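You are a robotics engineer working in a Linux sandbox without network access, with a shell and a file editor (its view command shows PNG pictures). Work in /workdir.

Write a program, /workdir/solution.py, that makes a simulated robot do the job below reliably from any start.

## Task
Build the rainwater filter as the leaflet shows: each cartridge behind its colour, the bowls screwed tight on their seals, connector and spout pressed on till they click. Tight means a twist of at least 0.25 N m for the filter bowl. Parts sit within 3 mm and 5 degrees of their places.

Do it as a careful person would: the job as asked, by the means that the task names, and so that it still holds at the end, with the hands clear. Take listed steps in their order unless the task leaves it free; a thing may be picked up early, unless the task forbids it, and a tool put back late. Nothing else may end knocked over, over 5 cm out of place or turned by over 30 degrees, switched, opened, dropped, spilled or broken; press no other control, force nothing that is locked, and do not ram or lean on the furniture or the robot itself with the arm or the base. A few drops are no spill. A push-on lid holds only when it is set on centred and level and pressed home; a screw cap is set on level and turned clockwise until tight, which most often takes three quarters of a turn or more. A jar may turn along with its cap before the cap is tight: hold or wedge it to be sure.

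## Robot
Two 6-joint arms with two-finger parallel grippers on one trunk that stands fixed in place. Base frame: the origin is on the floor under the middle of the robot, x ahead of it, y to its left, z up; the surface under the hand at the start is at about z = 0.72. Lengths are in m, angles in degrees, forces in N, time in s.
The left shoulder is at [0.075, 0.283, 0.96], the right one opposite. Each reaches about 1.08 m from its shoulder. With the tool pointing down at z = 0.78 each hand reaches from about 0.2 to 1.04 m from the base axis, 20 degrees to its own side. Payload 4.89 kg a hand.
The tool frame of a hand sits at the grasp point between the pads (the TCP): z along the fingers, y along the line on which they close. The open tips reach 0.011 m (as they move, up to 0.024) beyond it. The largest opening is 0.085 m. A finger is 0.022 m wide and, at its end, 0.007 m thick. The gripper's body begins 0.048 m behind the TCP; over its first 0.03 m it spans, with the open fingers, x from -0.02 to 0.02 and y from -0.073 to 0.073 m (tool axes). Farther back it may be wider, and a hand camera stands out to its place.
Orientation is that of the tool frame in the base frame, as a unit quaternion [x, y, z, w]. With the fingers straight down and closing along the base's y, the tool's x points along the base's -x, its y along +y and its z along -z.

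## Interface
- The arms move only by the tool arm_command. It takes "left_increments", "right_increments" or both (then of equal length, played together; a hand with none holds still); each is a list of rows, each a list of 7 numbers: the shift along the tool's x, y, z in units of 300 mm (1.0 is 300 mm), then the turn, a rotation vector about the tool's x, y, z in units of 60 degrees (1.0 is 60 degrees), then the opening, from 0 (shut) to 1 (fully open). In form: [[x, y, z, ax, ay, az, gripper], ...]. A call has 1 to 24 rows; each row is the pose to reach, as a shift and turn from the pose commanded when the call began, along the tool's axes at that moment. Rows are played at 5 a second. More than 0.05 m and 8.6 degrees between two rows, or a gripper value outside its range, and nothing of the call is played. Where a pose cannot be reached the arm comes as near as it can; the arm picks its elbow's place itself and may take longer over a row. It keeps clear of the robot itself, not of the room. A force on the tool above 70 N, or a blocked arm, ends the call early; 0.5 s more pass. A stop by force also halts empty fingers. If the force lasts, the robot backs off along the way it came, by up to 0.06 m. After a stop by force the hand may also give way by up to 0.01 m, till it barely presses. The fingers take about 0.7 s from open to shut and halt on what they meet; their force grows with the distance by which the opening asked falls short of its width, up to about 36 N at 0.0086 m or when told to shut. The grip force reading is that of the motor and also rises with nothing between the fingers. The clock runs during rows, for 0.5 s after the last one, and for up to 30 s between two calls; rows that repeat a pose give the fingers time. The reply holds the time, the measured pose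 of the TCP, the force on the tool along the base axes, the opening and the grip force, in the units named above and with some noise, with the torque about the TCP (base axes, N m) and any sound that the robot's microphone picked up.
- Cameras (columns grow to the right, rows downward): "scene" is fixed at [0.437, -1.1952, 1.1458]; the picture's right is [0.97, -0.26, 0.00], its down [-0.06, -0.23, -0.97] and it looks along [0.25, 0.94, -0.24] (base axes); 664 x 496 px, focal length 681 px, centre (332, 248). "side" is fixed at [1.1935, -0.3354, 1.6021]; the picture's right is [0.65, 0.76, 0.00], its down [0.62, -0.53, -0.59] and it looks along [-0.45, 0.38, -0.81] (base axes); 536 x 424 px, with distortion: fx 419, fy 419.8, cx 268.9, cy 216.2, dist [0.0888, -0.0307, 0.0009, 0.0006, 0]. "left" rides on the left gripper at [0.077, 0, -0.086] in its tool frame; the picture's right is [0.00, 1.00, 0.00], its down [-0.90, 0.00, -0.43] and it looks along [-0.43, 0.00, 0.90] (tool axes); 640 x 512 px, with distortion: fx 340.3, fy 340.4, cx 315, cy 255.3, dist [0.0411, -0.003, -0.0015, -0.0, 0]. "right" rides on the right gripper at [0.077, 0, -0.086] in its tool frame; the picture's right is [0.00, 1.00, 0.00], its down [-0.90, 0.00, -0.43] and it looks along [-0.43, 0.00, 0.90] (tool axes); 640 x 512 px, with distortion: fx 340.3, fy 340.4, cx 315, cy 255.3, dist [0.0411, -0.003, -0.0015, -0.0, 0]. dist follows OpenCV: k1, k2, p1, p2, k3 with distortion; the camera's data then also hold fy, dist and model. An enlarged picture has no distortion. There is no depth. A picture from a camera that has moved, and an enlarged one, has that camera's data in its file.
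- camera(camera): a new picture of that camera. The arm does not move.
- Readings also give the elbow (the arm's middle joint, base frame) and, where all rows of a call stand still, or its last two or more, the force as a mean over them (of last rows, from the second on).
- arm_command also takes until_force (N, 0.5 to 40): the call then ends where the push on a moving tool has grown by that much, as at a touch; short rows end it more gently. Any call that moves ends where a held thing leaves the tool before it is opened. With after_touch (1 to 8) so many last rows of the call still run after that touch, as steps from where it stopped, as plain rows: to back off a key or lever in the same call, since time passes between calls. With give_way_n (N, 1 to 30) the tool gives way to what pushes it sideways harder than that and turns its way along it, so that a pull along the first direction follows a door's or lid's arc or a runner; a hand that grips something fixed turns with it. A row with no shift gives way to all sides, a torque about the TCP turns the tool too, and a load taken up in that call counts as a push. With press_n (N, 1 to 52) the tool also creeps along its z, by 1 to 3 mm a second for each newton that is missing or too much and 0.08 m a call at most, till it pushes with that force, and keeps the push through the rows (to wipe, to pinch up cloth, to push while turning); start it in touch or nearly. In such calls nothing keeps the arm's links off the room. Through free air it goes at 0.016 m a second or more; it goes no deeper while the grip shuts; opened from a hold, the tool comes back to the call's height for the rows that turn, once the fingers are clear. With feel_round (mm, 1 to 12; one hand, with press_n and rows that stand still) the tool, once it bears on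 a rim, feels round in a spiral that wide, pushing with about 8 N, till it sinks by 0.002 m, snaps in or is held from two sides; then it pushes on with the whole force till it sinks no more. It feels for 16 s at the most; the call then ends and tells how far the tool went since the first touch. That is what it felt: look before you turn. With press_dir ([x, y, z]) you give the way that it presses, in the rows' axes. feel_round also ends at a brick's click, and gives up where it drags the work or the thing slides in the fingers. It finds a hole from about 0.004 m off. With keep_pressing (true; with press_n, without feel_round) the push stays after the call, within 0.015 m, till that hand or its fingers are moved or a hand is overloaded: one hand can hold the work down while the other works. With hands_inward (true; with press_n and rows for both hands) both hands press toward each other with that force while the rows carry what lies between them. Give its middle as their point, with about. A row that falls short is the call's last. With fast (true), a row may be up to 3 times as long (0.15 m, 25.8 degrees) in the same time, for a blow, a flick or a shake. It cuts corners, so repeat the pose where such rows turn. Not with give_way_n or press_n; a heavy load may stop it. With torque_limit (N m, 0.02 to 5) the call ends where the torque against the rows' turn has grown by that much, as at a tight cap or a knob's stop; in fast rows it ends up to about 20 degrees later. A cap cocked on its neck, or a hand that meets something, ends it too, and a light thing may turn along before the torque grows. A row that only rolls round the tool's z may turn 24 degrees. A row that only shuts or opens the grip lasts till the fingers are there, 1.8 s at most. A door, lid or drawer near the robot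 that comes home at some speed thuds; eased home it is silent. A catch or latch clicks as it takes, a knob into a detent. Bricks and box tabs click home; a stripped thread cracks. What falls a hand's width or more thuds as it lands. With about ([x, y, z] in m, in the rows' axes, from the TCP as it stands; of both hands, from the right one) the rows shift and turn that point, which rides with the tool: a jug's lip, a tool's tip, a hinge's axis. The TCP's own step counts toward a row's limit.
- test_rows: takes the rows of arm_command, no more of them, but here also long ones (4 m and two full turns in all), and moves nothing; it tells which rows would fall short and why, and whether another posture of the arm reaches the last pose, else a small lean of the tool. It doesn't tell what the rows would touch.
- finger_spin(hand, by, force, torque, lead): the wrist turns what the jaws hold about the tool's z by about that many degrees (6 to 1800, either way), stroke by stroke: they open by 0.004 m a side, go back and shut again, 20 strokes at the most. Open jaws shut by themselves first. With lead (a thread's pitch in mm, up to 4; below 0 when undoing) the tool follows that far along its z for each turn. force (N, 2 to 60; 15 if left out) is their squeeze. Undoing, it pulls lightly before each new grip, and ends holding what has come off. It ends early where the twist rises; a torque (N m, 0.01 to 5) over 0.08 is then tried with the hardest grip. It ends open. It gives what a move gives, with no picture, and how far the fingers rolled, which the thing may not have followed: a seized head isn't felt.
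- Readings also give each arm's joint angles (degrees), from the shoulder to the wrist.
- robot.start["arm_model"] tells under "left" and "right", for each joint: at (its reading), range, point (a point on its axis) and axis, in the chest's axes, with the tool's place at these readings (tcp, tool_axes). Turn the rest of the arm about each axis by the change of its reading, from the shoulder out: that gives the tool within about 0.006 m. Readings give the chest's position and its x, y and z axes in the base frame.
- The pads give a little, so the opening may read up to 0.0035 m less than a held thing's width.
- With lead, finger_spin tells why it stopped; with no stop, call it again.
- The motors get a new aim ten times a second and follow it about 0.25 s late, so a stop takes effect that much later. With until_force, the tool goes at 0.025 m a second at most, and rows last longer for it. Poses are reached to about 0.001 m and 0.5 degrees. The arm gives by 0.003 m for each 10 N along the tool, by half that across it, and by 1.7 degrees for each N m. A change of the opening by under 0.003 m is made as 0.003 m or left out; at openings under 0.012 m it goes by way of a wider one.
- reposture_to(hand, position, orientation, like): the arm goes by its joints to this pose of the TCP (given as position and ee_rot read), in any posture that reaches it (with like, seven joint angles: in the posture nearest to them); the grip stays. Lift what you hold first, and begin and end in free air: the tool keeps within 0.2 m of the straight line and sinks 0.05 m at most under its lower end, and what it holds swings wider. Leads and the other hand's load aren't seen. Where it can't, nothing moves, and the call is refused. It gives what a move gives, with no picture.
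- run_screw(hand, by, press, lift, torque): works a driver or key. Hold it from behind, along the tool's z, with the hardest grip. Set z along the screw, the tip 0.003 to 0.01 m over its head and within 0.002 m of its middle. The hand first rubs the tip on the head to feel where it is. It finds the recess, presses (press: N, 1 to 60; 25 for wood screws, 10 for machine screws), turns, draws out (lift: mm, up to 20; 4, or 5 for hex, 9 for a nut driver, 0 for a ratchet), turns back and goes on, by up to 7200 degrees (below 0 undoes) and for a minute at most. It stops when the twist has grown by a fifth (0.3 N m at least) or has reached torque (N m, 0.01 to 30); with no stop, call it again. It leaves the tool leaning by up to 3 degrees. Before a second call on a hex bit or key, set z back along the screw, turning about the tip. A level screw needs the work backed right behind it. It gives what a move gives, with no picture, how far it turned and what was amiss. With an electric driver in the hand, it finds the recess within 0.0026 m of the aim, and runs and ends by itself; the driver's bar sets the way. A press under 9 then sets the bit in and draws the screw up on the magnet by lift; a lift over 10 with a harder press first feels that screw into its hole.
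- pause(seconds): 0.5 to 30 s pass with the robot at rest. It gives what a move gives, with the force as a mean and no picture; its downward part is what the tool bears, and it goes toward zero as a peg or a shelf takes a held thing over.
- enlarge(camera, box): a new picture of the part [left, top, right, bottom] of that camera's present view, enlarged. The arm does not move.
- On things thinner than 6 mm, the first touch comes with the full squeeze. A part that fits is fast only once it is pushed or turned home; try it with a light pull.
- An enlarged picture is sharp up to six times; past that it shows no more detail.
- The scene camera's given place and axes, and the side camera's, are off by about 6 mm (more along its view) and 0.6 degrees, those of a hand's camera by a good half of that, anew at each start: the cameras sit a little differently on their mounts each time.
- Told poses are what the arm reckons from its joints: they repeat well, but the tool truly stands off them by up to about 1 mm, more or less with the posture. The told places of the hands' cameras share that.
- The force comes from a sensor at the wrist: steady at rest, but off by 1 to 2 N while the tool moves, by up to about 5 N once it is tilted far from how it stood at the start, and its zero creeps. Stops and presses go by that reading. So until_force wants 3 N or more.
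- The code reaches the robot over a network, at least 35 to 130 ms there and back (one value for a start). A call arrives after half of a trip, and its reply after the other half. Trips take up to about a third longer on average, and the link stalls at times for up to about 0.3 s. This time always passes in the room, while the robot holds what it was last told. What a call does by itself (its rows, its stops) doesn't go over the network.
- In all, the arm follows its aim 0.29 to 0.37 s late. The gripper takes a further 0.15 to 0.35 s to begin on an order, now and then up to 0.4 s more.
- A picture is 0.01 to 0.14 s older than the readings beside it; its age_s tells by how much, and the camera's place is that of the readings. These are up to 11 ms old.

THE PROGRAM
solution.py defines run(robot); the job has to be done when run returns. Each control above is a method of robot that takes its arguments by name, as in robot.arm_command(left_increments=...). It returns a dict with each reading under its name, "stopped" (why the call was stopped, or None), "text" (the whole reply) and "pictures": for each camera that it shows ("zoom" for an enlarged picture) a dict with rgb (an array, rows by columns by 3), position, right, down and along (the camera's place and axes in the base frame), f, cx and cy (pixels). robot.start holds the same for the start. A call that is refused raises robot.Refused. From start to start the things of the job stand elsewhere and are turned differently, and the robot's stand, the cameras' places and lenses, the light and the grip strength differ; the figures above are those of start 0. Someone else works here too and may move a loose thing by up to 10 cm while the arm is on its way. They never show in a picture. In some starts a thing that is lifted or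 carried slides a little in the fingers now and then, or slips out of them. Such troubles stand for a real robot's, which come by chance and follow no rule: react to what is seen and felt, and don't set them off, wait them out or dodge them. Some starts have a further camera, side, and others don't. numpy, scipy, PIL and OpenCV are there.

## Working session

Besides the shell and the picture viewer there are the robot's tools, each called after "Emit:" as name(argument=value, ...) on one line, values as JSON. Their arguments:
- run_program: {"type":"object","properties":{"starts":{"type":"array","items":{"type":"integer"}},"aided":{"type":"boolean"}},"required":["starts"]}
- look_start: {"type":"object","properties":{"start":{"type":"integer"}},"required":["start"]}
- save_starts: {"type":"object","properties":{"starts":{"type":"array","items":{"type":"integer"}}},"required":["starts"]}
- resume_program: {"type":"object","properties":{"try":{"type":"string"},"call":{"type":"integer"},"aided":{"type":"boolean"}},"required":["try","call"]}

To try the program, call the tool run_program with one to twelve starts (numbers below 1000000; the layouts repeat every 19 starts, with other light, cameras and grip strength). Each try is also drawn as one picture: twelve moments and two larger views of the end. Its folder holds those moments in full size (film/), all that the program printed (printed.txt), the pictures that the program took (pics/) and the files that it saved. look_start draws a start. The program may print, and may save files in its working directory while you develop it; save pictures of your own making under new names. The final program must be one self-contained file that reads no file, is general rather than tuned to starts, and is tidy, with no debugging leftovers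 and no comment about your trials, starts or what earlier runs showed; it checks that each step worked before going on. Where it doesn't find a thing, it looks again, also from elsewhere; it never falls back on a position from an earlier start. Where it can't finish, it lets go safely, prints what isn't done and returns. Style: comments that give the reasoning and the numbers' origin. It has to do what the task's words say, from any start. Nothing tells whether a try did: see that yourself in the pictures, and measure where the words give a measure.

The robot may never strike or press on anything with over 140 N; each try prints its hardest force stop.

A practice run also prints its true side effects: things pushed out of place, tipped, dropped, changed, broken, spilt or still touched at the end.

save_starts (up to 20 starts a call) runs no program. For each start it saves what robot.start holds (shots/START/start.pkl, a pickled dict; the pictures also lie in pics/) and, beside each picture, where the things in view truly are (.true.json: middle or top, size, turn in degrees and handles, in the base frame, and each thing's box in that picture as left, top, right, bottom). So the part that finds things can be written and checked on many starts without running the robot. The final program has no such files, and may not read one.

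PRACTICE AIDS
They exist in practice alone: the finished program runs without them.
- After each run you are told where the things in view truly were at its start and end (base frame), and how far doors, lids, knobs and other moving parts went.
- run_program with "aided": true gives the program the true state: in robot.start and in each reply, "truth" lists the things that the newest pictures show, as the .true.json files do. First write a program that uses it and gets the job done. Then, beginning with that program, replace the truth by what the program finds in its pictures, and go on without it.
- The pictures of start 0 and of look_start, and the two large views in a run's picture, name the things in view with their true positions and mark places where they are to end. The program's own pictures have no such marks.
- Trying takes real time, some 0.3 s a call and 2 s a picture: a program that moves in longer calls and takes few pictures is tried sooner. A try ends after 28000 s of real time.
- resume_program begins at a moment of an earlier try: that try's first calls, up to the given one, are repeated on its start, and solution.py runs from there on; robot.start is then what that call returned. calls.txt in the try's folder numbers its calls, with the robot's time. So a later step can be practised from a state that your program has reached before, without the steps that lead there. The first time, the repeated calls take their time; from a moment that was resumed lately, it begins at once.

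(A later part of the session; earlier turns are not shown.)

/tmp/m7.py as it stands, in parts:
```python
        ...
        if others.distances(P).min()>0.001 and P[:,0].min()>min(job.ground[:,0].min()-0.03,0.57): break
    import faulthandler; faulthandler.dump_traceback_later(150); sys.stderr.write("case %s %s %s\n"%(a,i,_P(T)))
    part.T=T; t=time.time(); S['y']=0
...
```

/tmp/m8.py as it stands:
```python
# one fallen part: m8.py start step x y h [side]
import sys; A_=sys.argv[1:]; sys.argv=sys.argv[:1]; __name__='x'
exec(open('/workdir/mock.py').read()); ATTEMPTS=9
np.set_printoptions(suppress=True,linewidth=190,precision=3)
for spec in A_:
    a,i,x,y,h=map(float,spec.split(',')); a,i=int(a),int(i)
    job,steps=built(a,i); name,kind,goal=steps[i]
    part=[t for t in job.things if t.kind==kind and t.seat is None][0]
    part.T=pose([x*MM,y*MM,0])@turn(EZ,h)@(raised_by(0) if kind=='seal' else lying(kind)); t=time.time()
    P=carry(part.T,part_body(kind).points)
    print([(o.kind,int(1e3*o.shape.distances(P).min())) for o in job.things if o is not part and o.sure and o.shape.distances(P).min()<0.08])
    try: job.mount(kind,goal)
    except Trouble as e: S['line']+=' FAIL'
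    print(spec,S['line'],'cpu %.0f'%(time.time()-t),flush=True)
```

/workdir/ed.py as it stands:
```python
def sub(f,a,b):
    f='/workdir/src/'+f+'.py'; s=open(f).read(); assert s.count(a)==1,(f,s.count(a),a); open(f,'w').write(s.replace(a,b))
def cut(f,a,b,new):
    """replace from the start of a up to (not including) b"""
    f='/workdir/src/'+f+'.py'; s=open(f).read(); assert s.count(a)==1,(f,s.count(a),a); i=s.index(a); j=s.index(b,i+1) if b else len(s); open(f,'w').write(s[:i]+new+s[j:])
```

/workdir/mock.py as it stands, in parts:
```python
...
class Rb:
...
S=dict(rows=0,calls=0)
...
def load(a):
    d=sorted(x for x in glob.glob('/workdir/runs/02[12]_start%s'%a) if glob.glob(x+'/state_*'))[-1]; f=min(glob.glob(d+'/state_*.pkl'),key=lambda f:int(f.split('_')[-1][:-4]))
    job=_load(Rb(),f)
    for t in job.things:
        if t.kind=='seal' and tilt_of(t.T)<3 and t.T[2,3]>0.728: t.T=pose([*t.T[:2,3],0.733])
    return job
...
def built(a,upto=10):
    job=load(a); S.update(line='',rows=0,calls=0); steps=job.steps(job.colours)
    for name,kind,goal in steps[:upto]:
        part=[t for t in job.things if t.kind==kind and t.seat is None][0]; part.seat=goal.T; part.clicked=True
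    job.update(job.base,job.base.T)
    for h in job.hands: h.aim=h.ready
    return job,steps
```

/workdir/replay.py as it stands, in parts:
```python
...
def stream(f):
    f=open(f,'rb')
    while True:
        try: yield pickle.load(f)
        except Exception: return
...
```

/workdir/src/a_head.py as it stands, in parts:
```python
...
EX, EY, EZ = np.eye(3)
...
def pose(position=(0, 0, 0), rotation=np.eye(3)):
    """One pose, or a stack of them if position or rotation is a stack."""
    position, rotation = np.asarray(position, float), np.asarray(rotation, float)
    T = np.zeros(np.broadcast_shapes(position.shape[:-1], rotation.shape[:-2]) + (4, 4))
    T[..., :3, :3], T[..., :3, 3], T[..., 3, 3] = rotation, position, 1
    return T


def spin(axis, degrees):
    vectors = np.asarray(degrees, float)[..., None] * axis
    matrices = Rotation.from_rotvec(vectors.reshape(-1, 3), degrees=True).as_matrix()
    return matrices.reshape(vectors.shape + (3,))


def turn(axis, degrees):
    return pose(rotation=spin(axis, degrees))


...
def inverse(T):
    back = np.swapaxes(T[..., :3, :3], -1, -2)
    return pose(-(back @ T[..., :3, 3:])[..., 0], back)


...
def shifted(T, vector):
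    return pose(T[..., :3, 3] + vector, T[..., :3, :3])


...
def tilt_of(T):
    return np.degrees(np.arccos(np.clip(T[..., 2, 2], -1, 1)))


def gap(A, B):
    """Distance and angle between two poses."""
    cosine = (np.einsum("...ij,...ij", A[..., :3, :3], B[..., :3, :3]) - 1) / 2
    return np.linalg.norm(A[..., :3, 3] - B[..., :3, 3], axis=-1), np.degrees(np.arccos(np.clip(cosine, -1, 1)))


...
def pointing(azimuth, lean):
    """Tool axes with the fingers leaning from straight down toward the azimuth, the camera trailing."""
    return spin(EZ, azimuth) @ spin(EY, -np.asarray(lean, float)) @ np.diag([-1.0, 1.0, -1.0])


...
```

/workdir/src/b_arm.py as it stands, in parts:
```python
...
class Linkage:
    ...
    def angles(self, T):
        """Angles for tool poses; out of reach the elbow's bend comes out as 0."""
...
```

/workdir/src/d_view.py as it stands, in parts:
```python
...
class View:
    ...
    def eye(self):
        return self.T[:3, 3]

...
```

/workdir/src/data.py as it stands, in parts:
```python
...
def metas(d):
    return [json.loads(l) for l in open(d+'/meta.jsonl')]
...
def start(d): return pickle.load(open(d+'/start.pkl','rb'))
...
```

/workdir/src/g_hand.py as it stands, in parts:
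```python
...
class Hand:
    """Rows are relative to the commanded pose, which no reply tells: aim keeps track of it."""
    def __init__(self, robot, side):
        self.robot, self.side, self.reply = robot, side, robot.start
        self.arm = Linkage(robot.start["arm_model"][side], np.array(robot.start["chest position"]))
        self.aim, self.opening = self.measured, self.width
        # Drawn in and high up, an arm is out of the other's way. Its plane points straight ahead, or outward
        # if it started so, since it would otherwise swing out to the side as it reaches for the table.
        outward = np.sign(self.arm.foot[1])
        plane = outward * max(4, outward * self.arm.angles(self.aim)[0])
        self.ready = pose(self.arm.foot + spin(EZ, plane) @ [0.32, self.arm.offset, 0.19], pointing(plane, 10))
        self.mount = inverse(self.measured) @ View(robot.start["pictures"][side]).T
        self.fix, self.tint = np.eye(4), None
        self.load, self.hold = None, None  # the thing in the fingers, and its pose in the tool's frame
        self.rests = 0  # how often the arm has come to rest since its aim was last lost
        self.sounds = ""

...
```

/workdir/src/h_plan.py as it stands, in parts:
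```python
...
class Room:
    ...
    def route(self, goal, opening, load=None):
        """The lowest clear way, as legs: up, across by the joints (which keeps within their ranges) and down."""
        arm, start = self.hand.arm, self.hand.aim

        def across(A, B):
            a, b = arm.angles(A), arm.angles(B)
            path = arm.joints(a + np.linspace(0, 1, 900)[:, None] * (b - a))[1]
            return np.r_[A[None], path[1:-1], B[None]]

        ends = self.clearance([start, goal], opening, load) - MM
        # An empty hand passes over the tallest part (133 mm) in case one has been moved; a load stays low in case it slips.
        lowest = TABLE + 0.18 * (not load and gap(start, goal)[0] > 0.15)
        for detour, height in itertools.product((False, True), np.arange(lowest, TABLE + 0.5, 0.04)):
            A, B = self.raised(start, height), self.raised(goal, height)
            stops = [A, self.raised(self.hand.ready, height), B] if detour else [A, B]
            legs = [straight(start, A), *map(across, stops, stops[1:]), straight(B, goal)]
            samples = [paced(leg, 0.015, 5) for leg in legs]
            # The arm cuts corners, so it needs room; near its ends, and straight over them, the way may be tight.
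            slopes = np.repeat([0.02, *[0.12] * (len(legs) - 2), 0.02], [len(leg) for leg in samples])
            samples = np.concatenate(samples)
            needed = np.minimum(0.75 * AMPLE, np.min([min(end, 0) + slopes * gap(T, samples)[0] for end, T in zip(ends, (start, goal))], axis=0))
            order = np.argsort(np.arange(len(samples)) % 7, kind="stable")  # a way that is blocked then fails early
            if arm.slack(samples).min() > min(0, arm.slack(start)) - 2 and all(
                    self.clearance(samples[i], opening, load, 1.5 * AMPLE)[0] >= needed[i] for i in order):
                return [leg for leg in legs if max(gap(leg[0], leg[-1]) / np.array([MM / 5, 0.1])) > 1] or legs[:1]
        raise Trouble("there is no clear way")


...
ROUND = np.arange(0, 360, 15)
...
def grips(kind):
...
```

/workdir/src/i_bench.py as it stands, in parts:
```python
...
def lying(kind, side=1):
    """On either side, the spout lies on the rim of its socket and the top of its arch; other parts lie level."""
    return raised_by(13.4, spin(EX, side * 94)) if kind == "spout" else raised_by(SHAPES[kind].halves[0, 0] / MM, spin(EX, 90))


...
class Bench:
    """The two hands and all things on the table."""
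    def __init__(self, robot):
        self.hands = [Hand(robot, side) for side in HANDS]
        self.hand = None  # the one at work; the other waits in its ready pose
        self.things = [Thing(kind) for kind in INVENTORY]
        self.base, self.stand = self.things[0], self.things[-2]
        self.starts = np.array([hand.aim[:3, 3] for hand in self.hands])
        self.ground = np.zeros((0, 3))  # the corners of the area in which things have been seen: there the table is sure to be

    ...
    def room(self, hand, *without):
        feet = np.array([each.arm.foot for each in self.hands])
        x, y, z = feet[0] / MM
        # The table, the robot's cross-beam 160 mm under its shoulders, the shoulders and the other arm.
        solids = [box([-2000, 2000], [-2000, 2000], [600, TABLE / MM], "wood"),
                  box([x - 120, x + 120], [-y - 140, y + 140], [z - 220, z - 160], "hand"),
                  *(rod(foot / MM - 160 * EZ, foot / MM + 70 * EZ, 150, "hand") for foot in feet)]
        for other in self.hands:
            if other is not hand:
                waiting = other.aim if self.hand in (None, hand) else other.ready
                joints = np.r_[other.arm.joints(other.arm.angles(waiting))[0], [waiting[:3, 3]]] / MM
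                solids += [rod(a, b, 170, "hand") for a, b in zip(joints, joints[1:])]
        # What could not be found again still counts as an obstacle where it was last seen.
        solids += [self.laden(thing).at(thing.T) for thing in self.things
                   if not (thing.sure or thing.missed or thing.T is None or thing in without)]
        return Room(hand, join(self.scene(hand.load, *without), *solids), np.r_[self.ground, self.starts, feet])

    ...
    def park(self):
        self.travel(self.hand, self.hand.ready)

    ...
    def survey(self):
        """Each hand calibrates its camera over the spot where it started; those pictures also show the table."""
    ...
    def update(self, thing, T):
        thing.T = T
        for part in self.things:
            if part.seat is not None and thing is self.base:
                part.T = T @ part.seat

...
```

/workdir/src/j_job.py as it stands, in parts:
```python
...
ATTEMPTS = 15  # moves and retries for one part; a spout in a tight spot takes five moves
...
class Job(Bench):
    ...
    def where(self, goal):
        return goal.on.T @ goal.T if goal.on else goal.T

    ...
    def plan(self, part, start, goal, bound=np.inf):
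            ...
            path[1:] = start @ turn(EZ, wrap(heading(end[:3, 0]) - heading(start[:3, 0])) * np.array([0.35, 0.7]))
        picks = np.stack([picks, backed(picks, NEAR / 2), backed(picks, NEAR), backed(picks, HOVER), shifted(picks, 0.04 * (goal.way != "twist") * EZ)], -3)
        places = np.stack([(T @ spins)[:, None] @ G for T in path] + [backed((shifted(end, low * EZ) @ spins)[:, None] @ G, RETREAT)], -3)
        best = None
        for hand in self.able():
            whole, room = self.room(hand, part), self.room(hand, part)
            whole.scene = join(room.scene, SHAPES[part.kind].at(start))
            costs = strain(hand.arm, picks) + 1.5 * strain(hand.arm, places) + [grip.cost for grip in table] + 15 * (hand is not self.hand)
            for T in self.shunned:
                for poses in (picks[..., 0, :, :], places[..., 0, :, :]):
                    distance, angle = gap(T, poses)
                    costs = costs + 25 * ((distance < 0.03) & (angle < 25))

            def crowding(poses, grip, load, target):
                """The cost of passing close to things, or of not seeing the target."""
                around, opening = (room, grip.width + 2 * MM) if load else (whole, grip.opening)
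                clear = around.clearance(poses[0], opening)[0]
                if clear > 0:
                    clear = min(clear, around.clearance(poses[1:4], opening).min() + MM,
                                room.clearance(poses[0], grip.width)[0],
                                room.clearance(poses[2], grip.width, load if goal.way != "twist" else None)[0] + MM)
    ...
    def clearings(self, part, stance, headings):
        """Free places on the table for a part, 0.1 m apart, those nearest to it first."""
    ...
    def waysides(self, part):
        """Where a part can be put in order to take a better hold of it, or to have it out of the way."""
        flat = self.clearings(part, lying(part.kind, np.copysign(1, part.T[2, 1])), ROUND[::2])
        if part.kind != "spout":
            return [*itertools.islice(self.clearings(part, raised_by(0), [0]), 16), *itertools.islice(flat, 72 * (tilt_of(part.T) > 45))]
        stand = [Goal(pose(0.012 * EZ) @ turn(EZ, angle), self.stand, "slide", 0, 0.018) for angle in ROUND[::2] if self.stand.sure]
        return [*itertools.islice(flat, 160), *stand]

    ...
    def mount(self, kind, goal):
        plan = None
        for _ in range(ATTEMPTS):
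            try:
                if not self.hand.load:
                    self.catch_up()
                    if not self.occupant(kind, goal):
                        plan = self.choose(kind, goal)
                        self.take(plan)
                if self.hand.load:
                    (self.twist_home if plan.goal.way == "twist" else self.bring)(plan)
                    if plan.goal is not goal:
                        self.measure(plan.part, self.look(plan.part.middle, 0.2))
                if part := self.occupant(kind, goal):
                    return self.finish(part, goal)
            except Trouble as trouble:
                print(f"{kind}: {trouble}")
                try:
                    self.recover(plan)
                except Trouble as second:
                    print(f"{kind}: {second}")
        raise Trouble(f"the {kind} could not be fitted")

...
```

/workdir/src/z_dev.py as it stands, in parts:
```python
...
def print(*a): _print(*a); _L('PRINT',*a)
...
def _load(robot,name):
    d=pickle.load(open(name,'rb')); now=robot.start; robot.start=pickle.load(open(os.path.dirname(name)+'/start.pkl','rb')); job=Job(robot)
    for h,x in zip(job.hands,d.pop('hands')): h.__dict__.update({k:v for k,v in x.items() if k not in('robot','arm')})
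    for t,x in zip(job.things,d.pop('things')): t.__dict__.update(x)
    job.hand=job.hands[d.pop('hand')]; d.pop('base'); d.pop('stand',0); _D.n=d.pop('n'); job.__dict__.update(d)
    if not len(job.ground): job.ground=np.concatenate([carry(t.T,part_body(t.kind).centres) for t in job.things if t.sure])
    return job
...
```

```bash
cd /workdir; cat > /tmp/e.py <<'E'
from ed import *
cut('g_hand',"        # Drawn in and high up, an arm","        self.mount = inverse(",'''        # Drawn in, high up and turned outward, an arm is out of the other's way. It turns forward before
        # it reaches out, where it would otherwise sweep too far to the side.
        outward = np.sign(self.arm.foot[1])
        planes = outward * np.maximum([30, 4], outward * self.arm.angles(self.aim)[0])
        self.parked, self.ready = pose(self.arm.foot + spin(EZ, planes) @ [0.33, self.arm.offset, 0.19], pointing(planes, 10))
''')
sub('i_bench','other.ready','other.parked')
sub('i_bench','self.hand.ready','self.hand.parked')
sub('i_bench','the other waits in its ready pose','the other is parked')
sub('j_job','''            for T in self.shunned:
                for poses in (picks[..., 0, :, :], places[..., 0, :, :]):
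                    distance, angle = gap(T, poses)
                    costs = costs + 25 * ((distance < 0.03) & (angle < 25))
''','''            for poses in (picks[..., 0, :, :], places[..., 0, :, :]):
                failures = sum((distance < 0.03) & (angle < 25) for distance, angle in (gap(T, poses) for T in self.shunned))
                costs = costs + np.where(failures < 3, 25 * failures, np.inf)
''')
sub('j_job','''        plan = None
        for _ in range(ATTEMPTS):''','''        plan, self.shunned = None, []
        for _ in range(ATTEMPTS):''')
cut('j_job',"        flat = self.clearings(","        if part.kind != \"spout\":",'''        flat = lambda side, count: itertools.islice(self.clearings(part, lying(part.kind, side), ROUND[::2]), count)
        fallen = tilt_of(part.T) > 45
''')
sub('j_job',"*itertools.islice(flat, 72 * (tilt_of(part.T) > 45))]","*flat(1, 72 * fallen)]")
sub('j_job',"return [*itertools.islice(flat, 160), *stand]","return [*flat(np.sign(part.T[2, 1]), 160), *stand] if fallen else [*flat(1, 60), *flat(-1, 60), *stand]")
E
PYTHONPATH=. python3 /tmp/e.py; sed -i 's/h.aim=h.ready/h.aim=h.parked/' mock.py; sed -i 's/; sys.stderr.write.*$//; s/dump_traceback_later(150)/dump_traceback_later(400)/' /tmp/m7.py
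(timeout 560 python3 mock.py 190 191 192 195 199 201 203 204 208 196 > o1.txt 2>&1 &); timeout 400 python3 /tmp/m8.py 207,8,702.1,231,-104.6 199,8,889.5,324.8,52.6 191,2,771.9,-201.3,0 197,9,748.3,-276,-91.2 195,5,603,35,-138.6 2>&1 | tail -22;  sleep 100; cat o1.txt | cut -c1-300
```

```text
[]
207,8,702.1,231,-104.6  bow:r125(58,32) [r0/330] cpu 1
[('leaflet', 21)]
199,8,889.5,324.8,52.6  bow:l191(0,0)>set t17 bow:r141(58,32) [r0/330] cpu 18
[('stand', 11), ('spout', 37)]
191,2,771.9,-201.3,0  spo:r194(60,36)>set t11 sea:r38(0,0) cpu 11
[('rest', 38)]
197,9,748.3,-276,-91.2  con:l144(58,32) cpu 1
[('base', 24), ('seal', 60), ('seal', 55), ('black cartridge', 74)]
195,5,603,35,-138.6  blu:r121(58,32) cpu 0
190 0  sea:r38(0,0) sea:r38(0,0) sea:r38(0,0) whi:l35(8,8) blu:l2(0,0) bla:l1(0,0) bow:l38(8,8) [r0/330] bow:l27(0,0) [l0/330] bow:l16(0,0) [l0/330] con:r72(8,8) spo:r292(47,55)>base-20 spo:r109(35,35) spo:r110(35,35) rows 1269 maxy 0.51 cpu 11
191 1  sea:r39(0,0) sea:r37(0,0) sea:r38(0,0) bla:l16(0,0) blu:l0(0,0) whi:l1(0,0) bow:l31(8,8) [l0/330] bow:l11(0,0) [l0/330] bow:l11(0,0) [l0/330] con:r22(0,0) spo:r231(16,16)>base0 t4 spo:l134(35,35) rows 1192 maxy 0.49 cpu 11
192 2  sea:l29(0,0) sea:l37(0,0) sea:l38(0,0) whi:l1(0,0) blu:l34(8,8) bla:l0(0,0) bow:l11(0,0) [l0/330] bow:l15(0,0) [l0/330] bow:l49(8,8) [l0/330] con:l9(0,0) spo:l157(8,8)>base0 spo:l121(45,45) rows 1094 maxy 0.61 cpu 8
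195 5  sea:r38(0,0) sea:r38(0,0) sea:r38(0,0) whi:l15(0,0) bla:l1(0,0) blu:l1(0,0) bow:l11(0,0) [l0/330] bow:l12(0,0) [l0/330] bow:l15(0,0) [l0/330] con:r27(0,0) spo:r147(0,0)>base0 t4 spo:r112(35,35) rows 1152 maxy 0.53 cpu 12
199 9  sea:r38(0,0) sea:r38(0,0) sea:r37(0,0) whi:l16(0,0) blu:l1(0,0) bla:l3(0,0) bow:l11(0,0) [l0/330] bow:l11(0,0) [l0/330] bow:l11(0,0) [l0/330] con:r22(0,0) spo:r138(0,0)>base0 spo:r110(35,35) rows 1157 maxy 0.48 cpu 9
201 11  sea:r43(0,0) sea:r38(0,0) sea:r38(0,0) whi:l16(0,0) blu:l3(0,0) bla:l2(0,0) bow:l11(0,0) [l0/330] bow:l11(0,0) [l0/330] bow:l18(0,0) [l0/330] con:r29(0,0)>set t4 con:l23(0,0) spo:r146(0,0)>base0 t4 spo:r116(35,35) rows 1297 maxy 0.49 cpu 15
203 13  sea:r38(0,0) sea:r38(0,0) sea:r38(0,0) whi:l35(8,8) blu:l1(0,0) bla:l0(0,0) bow:l31(8,8) [l8/168] bow:l11(0,0) [l0/330] bow:l11(0,0) [l0/330] con:r183(45,45) spo:r350(20,75)>base20 t4 spo:r124(35,35) spo:r113(35,35) rows 1217 maxy 0.51 cpu 12
204 14  sea:r38(0,0) sea:r38(0,0) sea:r37(0,0) whi:l16(0,0) blu:l1(0,0) bla:l1(0,0) bow:l11(0,0) [l0/330] bow:l11(0,0) [l0/330] bow:l12(0,0) [l0/330] con:r23(0,0) spo:r326(36,60)>base-60 spo:r127(35,35) spo:r107(35,35) rows 1285 maxy 0.52 cpu 10
208 18  sea:r30(0,0) sea:r27(0,0) sea:r26(0,0) bla:r21(8,8) blu:l16(0,0) whi:l1(0,0) bow:l51(16,16) [l8/126] bow:l11(0,0) [l0/330] bow:l13(0,0) [l0/330] con:r21(0,0) spo:r305(45,45)>base0 t3 spo:r155(45,45) rows 1183 maxy 0.54 cpu 10
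```

```bash
cd /workdir; cat > /tmp/m9.py <<'E'
import sys; A_=sys.argv[1:]; sys.argv=sys.argv[:1]; __name__='x'
exec(open('/workdir/mock.py').read())
N=[0]
class V:
    def balance(s,t): pass
def snap(h,*a): N[0]+=1; return V()
Hand.snap=snap; calibrate=lambda *a:(np.eye(4),np.zeros(2),500); Bench.find=lambda *a,**k:False
for d in sorted(glob.glob('/workdir/shots/*')):
    r=Rb(); r.start=pickle.load(open(d+'/start.pkl','rb')); job=Job(r); N[0]=0; S.update(y=0,rows=0,w=0.085); job.survey()
    print(d.split('/')[-1],N[0],'%.2f'%S['y'],end=' | ',flush=True)
E
timeout 500 python3 /tmp/m9.py; tail -1 o1.txt | cut -c1-300; ls runs/026_start198/state*; grep -n "STEP" runs/026_start198/log.txt; cat build.py
```

```text
0 17 0.38 | 1 17 0.36 | 10 17 0.50 | 1000 17 0.00 | 1001 17 0.27 | 11 17 0.42 | 12 17 0.00 | 13 17 0.34 | 14 17 0.34 | 15 17 0.47 | 16 17 0.38 | 17 17 0.37 | 18 17 0.48 | 19 17 0.38 | 2 17 0.00 | 20 17 0.43 | 22 17 0.00 | 3 17 0.00 | 31 17 0.00 | 35 17 0.44 | 38 17 0.37 | 4 17 0.00 | 5 17 0.40 | 50 17 0.00 | 54 17 0.32 | 6 17 0.41 | 7 17 0.36 | 8 17 0.35 | 9 17 0.48 | 208 18  sea:r30(0,0) sea:r27(0,0) sea:r26(0,0) bla:r21(8,8) blu:l16(0,0) whi:l1(0,0) bow:l51(16,16) [l8/126] bow:l11(0,0) [l0/330] bow:l13(0,0) [l0/330] con:r21(0,0) spo:r305(45,45)>base0 t3 spo:r155(45,45) rows 1183 maxy 0.54 cpu 10
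runs/026_start198/state_118.pkl
runs/026_start198/state_139.pkl
runs/026_start198/state_161.pkl
runs/026_start198/state_227.pkl
runs/026_start198/state_291.pkl
runs/026_start198/state_34.pkl
runs/026_start198/state_356.pkl
runs/026_start198/state_378.pkl
runs/026_start198/state_58.pkl
runs/026_start198/state_77.pkl
runs/026_start198/state_96.pkl
100:  34    87 ==== STEP seal x 0.09 mem 344
153:  58   135 ==== STEP seal x 0.0 mem 344
190:  77   168 ==== STEP seal x -0.09 mem 344
226:  96   199 ==== STEP black cartridge x 0.09 mem 344
265: 118   236 ==== STEP blue cartridge x 0.0 mem 344
302: 139   267 ==== STEP white cartridge x -0.09 mem 344
340: 161   302 ==== STEP bowl x 0.09 mem 344
425: 227   422 ==== STEP bowl x 0.0 mem 344
508: 291   545 ==== STEP bowl x -0.09 mem 344
592: 356   667 ==== STEP connector x -0.156 mem 344
627: 378   708 ==== STEP spout x 0.156 mem 344
import sys
MODS=('a_head','b_arm','c_shapes','c_models','d_view','e_see','f_search','g_hand','h_plan','i_bench','j_job')
s=''.join(open(f'/workdir/src/{m}.py').read() for m in MODS)
if len(sys.argv)>1:
    s+='\n\nDEV_MODE=%r\n'%sys.argv[1:]+open('/workdir/src/z_dev.py').read()
if sys.argv[1:2]==['exp']: s+='\n'+open(sys.argv[2]).read()
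compile(s,'s','exec'); open('/workdir/solution.py','w').write(s); print(s.count('\n'),'lines')
```

```bash
cd /workdir; cat > /tmp/x1.py <<'E'
def experiment(robot):
    job=_load(robot,'/workdir/runs/026_start198/state_139.pkl'); pickle.dump(robot.start,open('start.pkl','wb'))
    steps=job.steps(job.colours)
    job.update(job.base,shifted(job.base.T@turn(EZ,12),[-0.05,-0.06,0]))
    for name,kind,goal in steps[5:6]: job.mount(kind,goal)
    job.update(job.base,shifted(job.base.T@turn(EZ,-4),[0.02,0.012,0]))
    for name,kind,goal in steps[6:7]: job.mount(kind,goal)
    job.update(job.base,shifted(job.base.T@turn(EZ,-15),[0.03,-0.08,0]))
    for name,kind,goal in steps[9:10]: job.mount(kind,goal)
    job.park()
E
python3 build.py exp /tmp/x1.py; sed -n 137,141p runs/026_start198/calls.txt | cut -c1-100; tail -1 o1.txt | cut -c1-300; pgrep -fa mock
```

```text
2104 lines
137 265.6 s arm_command
138 267.1 s arm_command
139 267.1 s camera
140 269.9 s arm_command
141 270.0 s camera
208 18  sea:r30(0,0) sea:r27(0,0) sea:r26(0,0) bla:r21(8,8) blu:l16(0,0) whi:l1(0,0) bow:l51(16,16) [l8/126] bow:l11(0,0) [l0/330] bow:l13(0,0) [l0/330] con:r21(0,0) spo:r305(45,45)>base0 t3 spo:r155(45,45) rows 1183 maxy 0.54 cpu 10
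8908 timeout 560 python3 mock.py 190 191 192 195 199 201 203 204 208 196
```

Emit:
resume_program(try="026_start198", call=138, aided=true)

```text
start 198: the program ran to its end; ended at 1385 s after 565 calls; force stops 1, the hardest at 73 N; side effects: none; picture: runs/027_start198/film.png
truly, at the start (base frame, m): filter base middle [0.754, 0.038, 0.754], turned 31.0 degrees; bowl seal middle [0.591, -0.35, 0.735], turned -90.0 degrees; white cartridge middle [0.868, 0.263, 0.77], turned -102.0 degrees; bowl seal middle [0.676, -0.351, 0.735], turned -90.0 degrees; blue cartridge middle [0.603, 0.254, 0.77], turned -80.0 degrees; bowl seal middle [0.761, -0.352, 0.735], turned -90.0 degrees; black cartridge middle [0.716, 0.235, 0.77], turned -131.0 degrees; filter bowl middle [0.603, 0.349, 0.78], turned -80.0 degrees; filter bowl middle [0.748, 0.316, 0.78], turned -72.0 degrees; filter bowl middle [0.85, 0.384, 0.78], turned -91.0 degrees; hose connector middle [0.922, -0.452, 0.748], turned 177.0 degrees; swivel spout middle [0.891, -0.343, 0.728], turned 58.0 degrees; seal rest middle [0.676, -0.351, 0.726], turned 0.0 degrees; spout stand middle [0.89, -0.2, 0.735], turned -90.0 degrees
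truly, at the end (base frame, m): filter base middle [0.882, 0.267, 0.754], turned 40.0 degrees; bowl seal middle [0.951, 0.324, 0.752], turned -112.0 degrees; white cartridge middle [0.635, -0.081, 0.77], turned 166.0 degrees; bowl seal middle [0.813, 0.209, 0.752], turned -48.0 degrees; blue cartridge middle [0.881, 0.267, 0.818], turned -84.0 degrees; bowl seal middle [0.881, 0.267, 0.752], turned -44.0 degrees; black cartridge middle [0.95, 0.325, 0.818], turned -149.0 degrees; filter bowl middle [0.603, 0.349, 0.78], turned -80.0 degrees; filter bowl middle [0.749, 0.316, 0.78], turned -73.0 degrees; filter bowl middle [0.951, 0.325, 0.815], turned -116.0 degrees; hose connector middle [0.762, 0.167, 0.783], turned -169.0 degrees; swivel spout middle [0.891, -0.343, 0.728], turned 58.0 degrees
white cartridge: the base is not where it was
the base is not to be seen
white cartridge: the base is not where it was
the base is not to be seen
white cartridge: the base is not where it was
the base is not to be seen
white cartridge: the base is not where it was
the base is not to be seen
white cartridge: it slipped out of the fingers
white cartridge: the base is not where it was
the base is not to be seen
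white cartridge: the base is not where it was
the base is not to be seen
white cartridge: the base is not where it was
the base is not to be seen
white cartridge: the base is not where it was
the base is not to be seen
white cartridge: the base is not where it was
the base is not to be seen
white cartridge: the base is not where it was
white cartridge: it slipped out of the fingers
the base is not to be seen
bowl: the base is not where it was
connector: the base is not where it was
```

```bash
cd /workdir; tail -1 o1.txt | cut -c1-300; d=$(ls -d runs/* | tail -1); echo $d; grep -E "STEP|PRINT|PLAN|DONE|find|seek|END|Error|leant|force" $d/log.txt | grep -v until_force | cut -c1-190
```

```text
196 6  sea:r37(0,0) sea:r38(0,0) sea:r37(0,0) whi:l36(8,8) blu:l1(0,0) bla:l1(0,0) bow:l11(0,0) [l0/330] bow:l11(0,0) [l0/330] bow:l16(0,0) [l0/330] con:r51(8,8) spo:r350(5,4)>set t75 spo:r285(34,60)>base0 spo:r107(35,35) rows 1263 maxy 0.47 cpu 84
runs/027_start198
 139     0 ==== STEP white cartridge x -0.09 mem 100
 139     0 PLAN white cartridge (867.8 262.2 720.0|h-1.0 t0.0) left cost 0 grip (0.0 0.0 96.3|h180.0 t180.0) way set final
 152   288 PRINT white cartridge: the base is not where it was
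 153   293    . l 18  (861.0 228.7 892.3|h176.7 t178.5) w39.2 F [-0.7  1.2  2.9] Tz-0.02  stops so far: 1, the hardest at 73 N | stopped in row 17 (left hand): the force on the tool passed i
 163   309   seek base
 167   314   find base False (703.1 -21.9 720.9|h43.0 t0.0) 
 169   318   find base False (703.1 -21.9 720.9|h43.0 t0.0) 
 171   324   find base False (703.1 -21.9 720.9|h43.0 t0.0) 
 174   332   find base False (703.1 -21.9 720.9|h43.0 t0.0) 
 176   338   find base False (703.1 -21.9 720.9|h43.0 t0.0) 
 178   343   find base False (703.1 -21.9 720.9|h43.0 t0.0) 
 178   343 PRINT the base is not to be seen
 178   343 PLAN white cartridge (620.1 -66.3 720.0|h-30.0 t0.0) left cost 0 grip (0.0 0.0 96.3|h180.0 t180.0) way set final
 190   360 PRINT white cartridge: the base is not where it was
 200   375   seek base
 204   380   find base False (703.1 -21.9 720.9|h43.0 t0.0) 
 206   384   find base False (703.1 -21.9 720.9|h43.0 t0.0) 
 208   389   find base False (703.1 -21.9 720.9|h43.0 t0.0) 
 211   398   find base False (703.1 -21.9 720.9|h43.0 t0.0) 
 213   403   find base False (703.1 -21.9 720.9|h43.0 t0.0) 
 215   407   find base False (703.1 -21.9 720.9|h43.0 t0.0) 
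 215   407 PRINT the base is not to be seen
 215   407 PLAN white cartridge (620.1 -66.3 720.0|h-30.0 t0.0) left cost 2 grip (0.0 0.0 96.3|h150.0 t180.0) way set final
 227   426 PRINT white cartridge: the base is not where it was
 237   441   seek base
 241   447   find base False (703.1 -21.9 720.9|h43.0 t0.0) 
 243   450   find base False (703.1 -21.9 720.9|h43.0 t0.0) 
 245   456   find base False (703.1 -21.9 720.9|h43.0 t0.0) 
 248   464   find base False (703.1 -21.9 720.9|h43.0 t0.0) 
 250   470   find base False (703.1 -21.9 720.9|h43.0 t0.0) 
 252   474   find base False (703.1 -21.9 720.9|h43.0 t0.0) 
 252   474 PRINT the base is not to be seen
 252   474 PLAN white cartridge (620.1 -66.3 720.0|h-30.0 t0.0) left cost 8 grip (0.0 0.0 96.3|h-150.0 t180.0) way set final
 264   493 PRINT white cartridge: the base is not where it was
 274   508   seek base
 278   515   find base False (703.1 -21.9 720.9|h43.0 t0.0) 
 280   518   find base False (703.1 -21.9 720.9|h43.0 t0.0) 
 282   524   find base False (703.1 -21.9 720.9|h43.0 t0.0) 
 285   533   find base False (703.1 -21.9 720.9|h43.0 t0.0) 
 287   539   find base False (703.1 -21.9 720.9|h43.0 t0.0) 
 289   544   find base False (703.1 -21.9 720.9|h43.0 t0.0) 
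 289   544 PRINT the base is not to be seen
 289   544 PLAN white cartridge (620.1 -66.3 720.0|h-30.0 t0.0) left cost 9 grip (0.0 0.0 96.3|h-45.0 t180.0) way set final
 300   566 PRINT white cartridge: it slipped out of the fingers
 303   571   seek white cartridge
 307   577   find white cartridge True (633.1 -79.4 720.0|h-146.6 t0.0) err [ 0.2 -0.4 -0.3] yaw 0.0 tilt 0.0
 307   577 PLAN white cartridge (633.1 -79.4 720.0|h-146.6 t0.0) left cost 4 grip (0.0 0.0 96.3|h-120.0 t180.0) way set final
 319   596 PRINT white cartridge: the base is not where it was
 329   612   seek base
 333   619   find base False (703.1 -21.9 720.9|h43.0 t0.0) 
 335   622   find base False (703.1 -21.9 720.9|h43.0 t0.0) 
 337   628   find base False (703.1 -21.9 720.9|h43.0 t0.0) 
 340   636   find base False (703.1 -21.9 720.9|h43.0 t0.0) 
 342   642   find base False (703.1 -21.9 720.9|h43.0 t0.0) 
 344   646   find base False (703.1 -21.9 720.9|h43.0 t0.0) 
 344   646 PRINT the base is not to be seen
 344   646 PLAN white cartridge (633.1 -79.4 720.0|h-146.6 t0.0) left cost 4 grip (0.0 0.0 96.3|h-0.0 t180.0) way set final
 356   666 PRINT white cartridge: the base is not where it was
 366   682   seek base
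 370   690   find base False (703.1 -21.9 720.9|h43.0 t0.0) 
 372   694   find base False (703.1 -21.9 720.9|h43.0 t0.0) 
 374   699   find base False (703.1 -21.9 720.9|h43.0 t0.0) 
 377   708   find base False (703.1 -21.9 720.9|h43.0 t0.0) 
 379   714   find base False (703.1 -21.9 720.9|h43.0 t0.0) 
 381   718   find base False (703.1 -21.9 720.9|h43.0 t0.0) 
 381   718 PRINT the base is not to be seen
 381   718 PLAN white cartridge (633.1 -79.4 720.0|h-146.6 t0.0) left cost 6 grip (0.0 0.0 96.3|h-150.0 t180.0) way set final
 393   739 PRINT white cartridge: the base is not where it was
 403   756   seek base
 407   764   find base False (703.1 -21.9 720.9|h43.0 t0.0) 
 409   768   find base False (703.1 -21.9 720.9|h43.0 t0.0) 
 411   773   find base False (703.1 -21.9 720.9|h43.0 t0.0) 
 414   782   find base False (703.1 -21.9 720.9|h43.0 t0.0) 
 416   788   find base False (703.1 -21.9 720.9|h43.0 t0.0) 
 418   792   find base False (703.1 -21.9 720.9|h43.0 t0.0) 
 418   792 PRINT the base is not to be seen
 418   792 PLAN white cartridge (633.1 -79.4 720.0|h-146.6 t0.0) left cost 6 grip (0.0 0.0 96.3|h30.0 t180.0) way set final
 430   813 PRINT white cartridge: the base is not where it was
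 440   830   seek base
 444   838   find base False (703.1 -21.9 720.9|h43.0 t0.0) 
 446   841   find base False (703.1 -21.9 720.9|h43.0 t0.0) 
 448   847   find base False (703.1 -21.9 720.9|h43.0 t0.0) 
 451   856   find base False (703.1 -21.9 720.9|h43.0 t0.0) 
 453   861   find base False (703.1 -21.9 720.9|h43.0 t0.0) 
 455   865   find base False (703.1 -21.9 720.9|h43.0 t0.0) 
 455   865 PRINT the base is not to be seen
 455   865 PLAN white cartridge (633.1 -79.4 720.0|h-146.6 t0.0) left cost 8 grip (0.0 0.0 96.3|h180.0 t180.0) way set final
 467   889 PRINT white cartridge: the base is not where it was
 477   907   seek base
 481   915   find base False (703.1 -21.9 720.9|h43.0 t0.0) 
 483   918   find base False (703.1 -21.9 720.9|h43.0 t0.0) 
 485   924   find base False (703.1 -21.9 720.9|h43.0 t0.0) 
 488   932   find base False (703.1 -21.9 720.9|h43.0 t0.0) 
 490   938   find base False (703.1 -21.9 720.9|h43.0 t0.0) 
 492   942   find base False (703.1 -21.9 720.9|h43.0 t0.0) 
 492   942 PRINT the base is not to be seen
 492   942 PLAN white cartridge (633.1 -79.4 720.0|h-146.6 t0.0) left cost 10 grip (0.0 0.0 96.3|h150.0 t180.0) way set final
 505   968 PRINT white cartridge: the base is not where it was
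 506   972 PRINT white cartridge: it slipped out of the fingers
 506   972   seek base
 510   981   find base False (703.1 -21.9 720.9|h43.0 t0.0) 
 512   984   find base False (703.1 -21.9 720.9|h43.0 t0.0) 
 514   990   find base False (703.1 -21.9 720.9|h43.0 t0.0) 
 517   998   find base False (703.1 -21.9 720.9|h43.0 t0.0) 
 519  1004   find base False (703.1 -21.9 720.9|h43.0 t0.0) 
 521  1008   find base False (703.1 -21.9 720.9|h43.0 t0.0) 
 521  1008 PRINT the base is not to be seen
 521  1008   seek white cartridge
 525  1016   find white cartridge True (635.0 -81.4 720.0|h-131.8 t0.0) err [-0.  -0.4 -0.3] yaw 0.0 tilt 0.0
 527  1020   DONE white cartridge 0 err [ 2.2 -2.3 48.7] yaw 0.0 tilt 0.0
 527  1020 ==== STEP bowl x 0.09 mem 228
 527  1020 PLAN bowl (749.1 315.5 720.0|h-1.0 t0.0) left cost 11 grip (0.0 0.0 117.8|h180.0 t180.0) way screw final
 540  1042 PRINT bowl: the base is not where it was
 550  1059   seek base
 554  1066   find base False (723.1 -9.9 720.9|h39.0 t0.0) 
 556  1070   find base False (723.1 -9.9 720.9|h39.0 t0.0) 
 558  1075   find base False (723.1 -9.9 720.9|h39.0 t0.0) 
 561  1084   find base False (723.1 -9.9 720.9|h39.0 t0.0) 
 563  1090   find base False (723.1 -9.9 720.9|h39.0 t0.0) 
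 565  1094   find base True (884.4 266.0 720.3|h39.3 t0.0) err [ 1.4 -1.   1.6] yaw -0.7 tilt 0.0
 565  1094 PLAN bowl (851.2 383.5 720.0|h-1.0 t0.0) left cost 38 grip (-1.5 -0.4 117.7|h-165.0 t172.0) way screw final
 649  1272   DONE bowl 1085.9713036099186 err [ 0.3 -1.2  0. ] yaw 0.0 tilt 0.0
 649  1272 ==== STEP connector x -0.156 mem 252
 649  1272 PLAN connector (920.9 -451.7 720.0|h-1.0 t0.0) right cost 31 grip (0.0 0.0 69.1|h165.0 t180.0) way press final
 663  1303 PRINT connector: the base is not where it was
 674  1322   seek base
 679  1336   find base True (881.8 266.4 720.8|h39.7 t0.0) err [-0.2 -0.6  2.1] yaw -0.3 tilt 0.0
 679  1336 PLAN connector (920.9 -451.7 720.0|h-1.0 t0.0) right cost 43 grip (-3.1 -0.8 70.9|h-165.0 t172.0) way press final
 702  1378   DONE connector 0 err [-0.9  0.2  0.2] yaw 0.0 tilt 1.0
 704  1385 END real 2358 cpu 138
```

```bash
cd /workdir; cat > /tmp/mv.py <<'E'
import sys,glob,pickle,re,numpy as np
sys.path.insert(0,'/workdir')
from replay import stream
for d in sys.argv[1:]:
    try: st=pickle.load(open(d+'/start.pkl','rb'))
    except: continue
    if not st.get('truth'): continue
    things=[dict(name=t['name'],c=np.array(t['centre']),n=0,held=False) for t in st['truth']]
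    steps=[(int(l.split()[0]),l.split('PLAN')[1].split('(')[0].strip()) for l in open(d+'/log.txt') if ' PLAN ' in l]
    slips=sum('slipped' in l for l in open(d+'/log.txt') if 'PRINT' in l); out=[]
    for n,name,kw,rep in stream(d+'/calls.pkl'):
        if name=='arm_command':
            for s in('left','right'):
                if rep[s+'_gripper_force']>3 and 0.003<rep[s+'_width']<0.07:
                    t=min(things,key=lambda t:np.linalg.norm((t['c']-rep[s+'_position'])[:2]) if t['name'] not in('filter base','seal rest','spout stand') else 9)
                    if np.linalg.norm((t['c']-rep[s+'_position'])[:2])<0.07 and not any(u.get('by')==s for u in things): t['held']=True; t['by']=s
                elif rep[s+'_gripper_force']<3:
                    for u in things: u['by']=None if u.get('by')==s else u.get('by')
            continue
        for x in rep.get('truth') or []:
            same=[t for t in things if t['name']==x['name']]; c=np.array(x['centre'])
            if not same: things.append(dict(name=x['name'],c=c,n=n,held=False)); continue
            t=min(same,key=lambda t:np.linalg.norm(t['c']-c)); dist=np.linalg.norm(t['c']-c)
            if dist>0.012 and not t['held'] and dist<0.12 and abs(c[2]-t['c'][2])<0.004 and not any(u['held'] and u is not t and u.get('by') for u in same):
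                out.append('%s %.0fmm between %d..%d (plans %s)'%(x['name'],dist*1e3,t['n'],n,[k for m,k in steps if t['n']-25<=m<=n][-3:])); t['c']=c
            if dist<0.012: t['c']=c; t['n']=n
    print(d[5:],'slips',slips,out)
E
python3 /tmp/mv.py runs/0{19,20,21,22,23,24,25,26}_* 2>&1 | cut -c1-260
```

```text
021_start190 slips 0 []
021_start191 slips 0 []
021_start192 slips 0 []
021_start193 slips 0 []
021_start194 slips 0 []
021_start195 slips 0 []
021_start196 slips 0 []
021_start197 slips 0 []
021_start198 slips 0 []
021_start199 slips 0 []
021_start200 slips 0 []
021_start201 slips 0 []
022_start202 slips 0 []
022_start203 slips 0 []
022_start204 slips 0 []
022_start205 slips 0 []
022_start206 slips 0 []
022_start207 slips 0 []
022_start208 slips 0 []
023_start190 slips 0 []
023_start191 slips 0 []
023_start194 slips 0 []
023_start195 slips 0 []
023_start200 slips 0 []
023_start202 slips 0 []
024_start190 slips 0 []
024_start191 slips 0 []
024_start194 slips 1 []
024_start195 slips 0 []
024_start200 slips 0 []
024_start202 slips 2 []
025_start192 slips 0 []
025_start193 slips 0 []
025_start196 slips 0 []
025_start197 slips 1 []
025_start203 slips 0 []
025_start206 slips 2 []
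026_start194 slips 0 []
026_start197 slips 1 []
026_start198 slips 0 []
026_start203 slips 0 []
026_start205 slips 3 []
026_start207 slips 0 []
```

```bash
cd /workdir; grep -hE "not where|been moved|otherwise|not between" runs/*/log.txt /dev/null | grep -v "base is not" | head -5; grep -lE "not where|been moved|otherwise|not between" runs/*/log.txt; for f in $(grep -lE "not where|been moved|otherwise|not between" runs/0{1,2}[0-6]*/log.txt); do echo $f; grep -E -A3 "not where|been moved|otherwise|not between" $f | grep -E "PRINT|seek" | head -4| cut -c1-140; done; python3 - <<'E'
import sys,pickle
sys.path.insert(0,'/workdir')
from replay import stream
k=0
for n,name,kw,rep in stream('/workdir/runs/026_start197/calls.pkl'):
    if n in (94,100,101,102): print(n,name,list(rep)[:30],rep.get('right_gripper_force'),len(rep.get('truth') or []))
print(pickle.load(open('/workdir/runs/026_start197/start.pkl','rb')).get('truth') is not None)
E
```

```text
 350   657 PRINT connector: something has been moved
 359   671 PRINT connector: something has been moved
 368   684 PRINT connector: something has been moved
 548   974 PRINT connector: something has been moved
 557   988 PRINT connector: something has been moved
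runs/015_start199/log.txt
runs/024_start190/log.txt
runs/024_start202/log.txt
runs/025_start197/log.txt
runs/025_start206/log.txt
runs/027_start198/log.txt
runs/015_start199/log.txt
 350   657 PRINT connector: something has been moved
 359   671 PRINT connector: something has been moved
 368   684 PRINT connector: something has been moved
 548   974 PRINT connector: something has been moved
runs/024_start190/log.txt
 379   722 PRINT spout: it lies otherwise than was thought
runs/024_start202/log.txt
 100   214 PRINT seal: it lies otherwise than was thought
runs/025_start197/log.txt
 437   850 PRINT spout: the base is not where it was
runs/025_start206/log.txt
 421   820 PRINT spout: it lies otherwise than was thought
94 camera ['stopped', 'text', 'taken', 'truth', 'pictures'] None 12
100 arm_command ['stopped', 'text', 'clock', 'left_position', 'left_ee_rot', 'left_ft_force', 'left_mean force', 'left_torque', 'left_width', 'left_gripper_force', 'left_joint angles', 'left_elbow', 'right_position', 'right_ee_rot', 'right_ft_force', 'right_mean force', 'right_torque', 'right_width', 'right_gripper_force', 'right_joint angles', 'right_elbow', "right joints allow a turn about the tool's z of", 'chest position', 'chest axes', 'truth', 'pictures'] 38.0 12
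101 arm_command ['stopped', 'text', 'clock', 'left_position', 'left_ee_rot', 'left_ft_force', 'left_mean force', 'left_torque', 'left_width', 'left_gripper_force', 'left_joint angles', 'left_elbow', 'right_position', 'right_ee_rot', 'right_ft_force', 'right_mean force', 'right_torque', 'right_width', 'right_gripper_force', 'right_joint angles', 'right_elbow', "right joints allow a turn about the tool's z of", 'chest position', 'chest axes', 'truth', 'pictures'] 37.7 12
102 arm_command ['stopped', 'text', 'clock', 'left_position', 'left_ee_rot', 'left_ft_force', 'left_mean force', 'left_torque', 'left_width', 'left_gripper_force', 'left_joint angles', 'left_elbow', 'right_position', 'right_ee_rot', 'right_ft_force', 'right_mean force', 'right_torque', 'right_width', 'right_gripper_force', 'right_joint angles', 'right_elbow', "right joints allow a turn about the tool's z of", 'chest position', 'chest axes', 'truth', 'pictures'] 37.7 12
True
```

```bash
cd /workdir; cat > /tmp/mv.py <<'E'
import sys,glob,pickle,re,numpy as np,os
sys.path.insert(0,'/workdir')
from replay import stream
K={'swivel spout':'spout','hose connector':'connector','filter bowl':'bowl','bowl seal':'seal'}
for d in sys.argv[1:]:
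    if not os.path.exists(d+'/calls.pkl') or not os.path.exists(d+'/start.pkl'): continue
    st=pickle.load(open(d+'/start.pkl','rb'))
    if not st.get('truth'): continue
    things=[dict(name=t['name'],c=np.array(t['centre']),n=0) for t in st['truth']]
    plans=[(int(l.split()[0]),l.split('PLAN')[1].split('(')[0].strip()) for l in open(d+'/log.txt') if ' PLAN ' in l]
    out=[]; grips=[]
    for n,name,kw,rep in stream(d+'/calls.pkl'):
        if name=='arm_command':
            for s in('left','right'):
                if rep[s+'_gripper_force']>15 and 0.003<rep[s+'_width']<0.07 and kw.get(s+'_increments') and kw[s+'_increments'][-1][6]==0: grips.append((n,K and np.array(rep[s+'_position'])))
            continue
        for x in rep.get('truth') or []:
            same=[t for t in things if t['name']==x['name']]; c=np.array(x['centre']); k=K.get(x['name'],x['name'])
            if not same: things.append(dict(name=x['name'],c=c,n=n)); continue
            t=min(same,key=lambda t:np.linalg.norm(t['c']-c)); dist=np.linalg.norm(t['c']-c)
            touched=any(m>=t['n'] and np.linalg.norm((p-t['c'])[:2])<0.075 for m,p in grips)
            if dist>0.006 and not touched and dist<0.12 and abs(c[2]-t['c'][2])<0.02 and c[2]<0.79:
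                out.append('%s %.0fmm in %d..%d, planned at %s'%(k,dist*1e3,t['n'],n,[m for m,q in plans if q==k][:3])); t['c']=c; t['n']=n
            if dist<0.006: t['c']=c; t['n']=n
    if out: print(d[5:],out[:4])
E
python3 /tmp/mv.py runs/0*_* 2>&1 | cut -c1-300
```

```text
015_start190 ['seal 18mm in 43..52, planned at [36, 54, 72]']
024_start202 ['seal 6mm in 81..86, planned at [36, 55, 96]']
025_start203 ['seal 6mm in 42..47, planned at [35, 54, 73]']
```

```bash
cd /workdir; ls runs | tr '\n' ' '; cat src/data.py; cat > /tmp/mv2.py <<'E'
import sys,glob,os; sys.path.insert(0,'/workdir/src')
from data import *
import numpy as np
for d in sorted(glob.glob('/workdir/runs/0[01]*')):
    try: st=start(d); ms=metas(d)
    except Exception as e: continue
    if not st.get('truth'): continue
    things=[dict(name=t['name'],c=np.array(t['centre']),n=0) for t in st['truth']]; out=[]
    for n,m in enumerate(ms):
        for x in m['truth'] or []:
            same=[t for t in things if t['name']==x['name']]; c=np.array(x['centre'])
            if not same: things.append(dict(name=x['name'],c=c,n=n)); continue
            t=min(same,key=lambda t:np.linalg.norm(t['c']-c)); dist=np.linalg.norm(t['c']-c)
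            if 0.008<dist<0.12 and abs(c[2]-t['c'][2])<0.02: out.append('%s %.0f in %d..%d tool %s at %s'%(x['name'],dist*1e3,t['n'],n,np.array(m.get('tool',np.eye(4)))[:3,3].round(2),t['c'].round(2))); t['c']=c
            if dist<0.008: t['n']=n
    print(d[-12:],len(ms),out[:3])
E
python3 /tmp/mv2.py | cut -c1-330
```

```text
002_start13 003_start13 005_start5 006_start5 007_start5 008_start5 009_start5 010_start5 011_start114 011_start126 011_start130 012_start115 012_start116 012_start117 012_start118 012_start120 012_start121 012_start122 012_start127 012_start128 012_start129 012_start131 012_start132 013_start0 014_start0 014_start5 015_start190 015_start192 015_start195 015_start199 016_start195 017_start195 018_start195 019_start190 020_start195 021_start190 021_start191 021_start192 021_start193 021_start194 021_start195 021_start196 021_start197 021_start198 021_start199 021_start200 021_start201 022_start202 022_start203 022_start204 022_start205 022_start206 022_start207 022_start208 023_start190 023_start191 023_start194 023_start195 023_start200 023_start202 024_start190 024_start191 024_start194 024_start195 024_start200 024_start202 025_start192 025_start193 025_start196 025_start197 025_start203 025_start206 026_start194 026_start197 026_start198 026_start203 026_start205 026_start207 027_start198 import json,glob,pickle,cv2,numpy as np
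DIRS=sorted(glob.glob('/workdir/runs/01[12]_start*'),key=lambda d:int(d.split('start')[1]))
def metas(d):
    return [json.loads(l) for l in open(d+'/meta.jsonl')]
def pic(d,m):
    p={k:np.array(v) if isinstance(v,list) else v for k,v in m.items() if k in('position','right','down','along','f','fy','cx','cy','dist')}
    if 'tool' in m:
        R=np.array([p['right'],p['down'],p['along']]).T; p['position']=np.array(m['tool'])[:3,3]+R@np.array([0,-0.077*0.903+0.086*0.43,-0.077*0.43-0.086*0.903])
    p['rgb']=cv2.imread(d+'/d%03d.png'%m['n'])[...,::-1].copy(); return p
def start(d): return pickle.load(open(d+'/start.pkl','rb'))
def byno(n): return [d for d in DIRS if d.endswith('start%d'%n)][0]
011_start114 36 []
011_start126 33 []
011_start130 36 []
012_start115 36 []
012_start116 36 []
012_start117 36 []
012_start118 36 []
012_start120 31 []
012_start121 34 ['hose connector 90 in 26..27 tool [ 0.83 -0.48  0.77] at [ 0.83 -0.48  0.75]']
012_start122 36 []
012_start127 36 []
012_start128 36 []
012_start129 33 []
012_start131 33 []
012_start132 35 []
```

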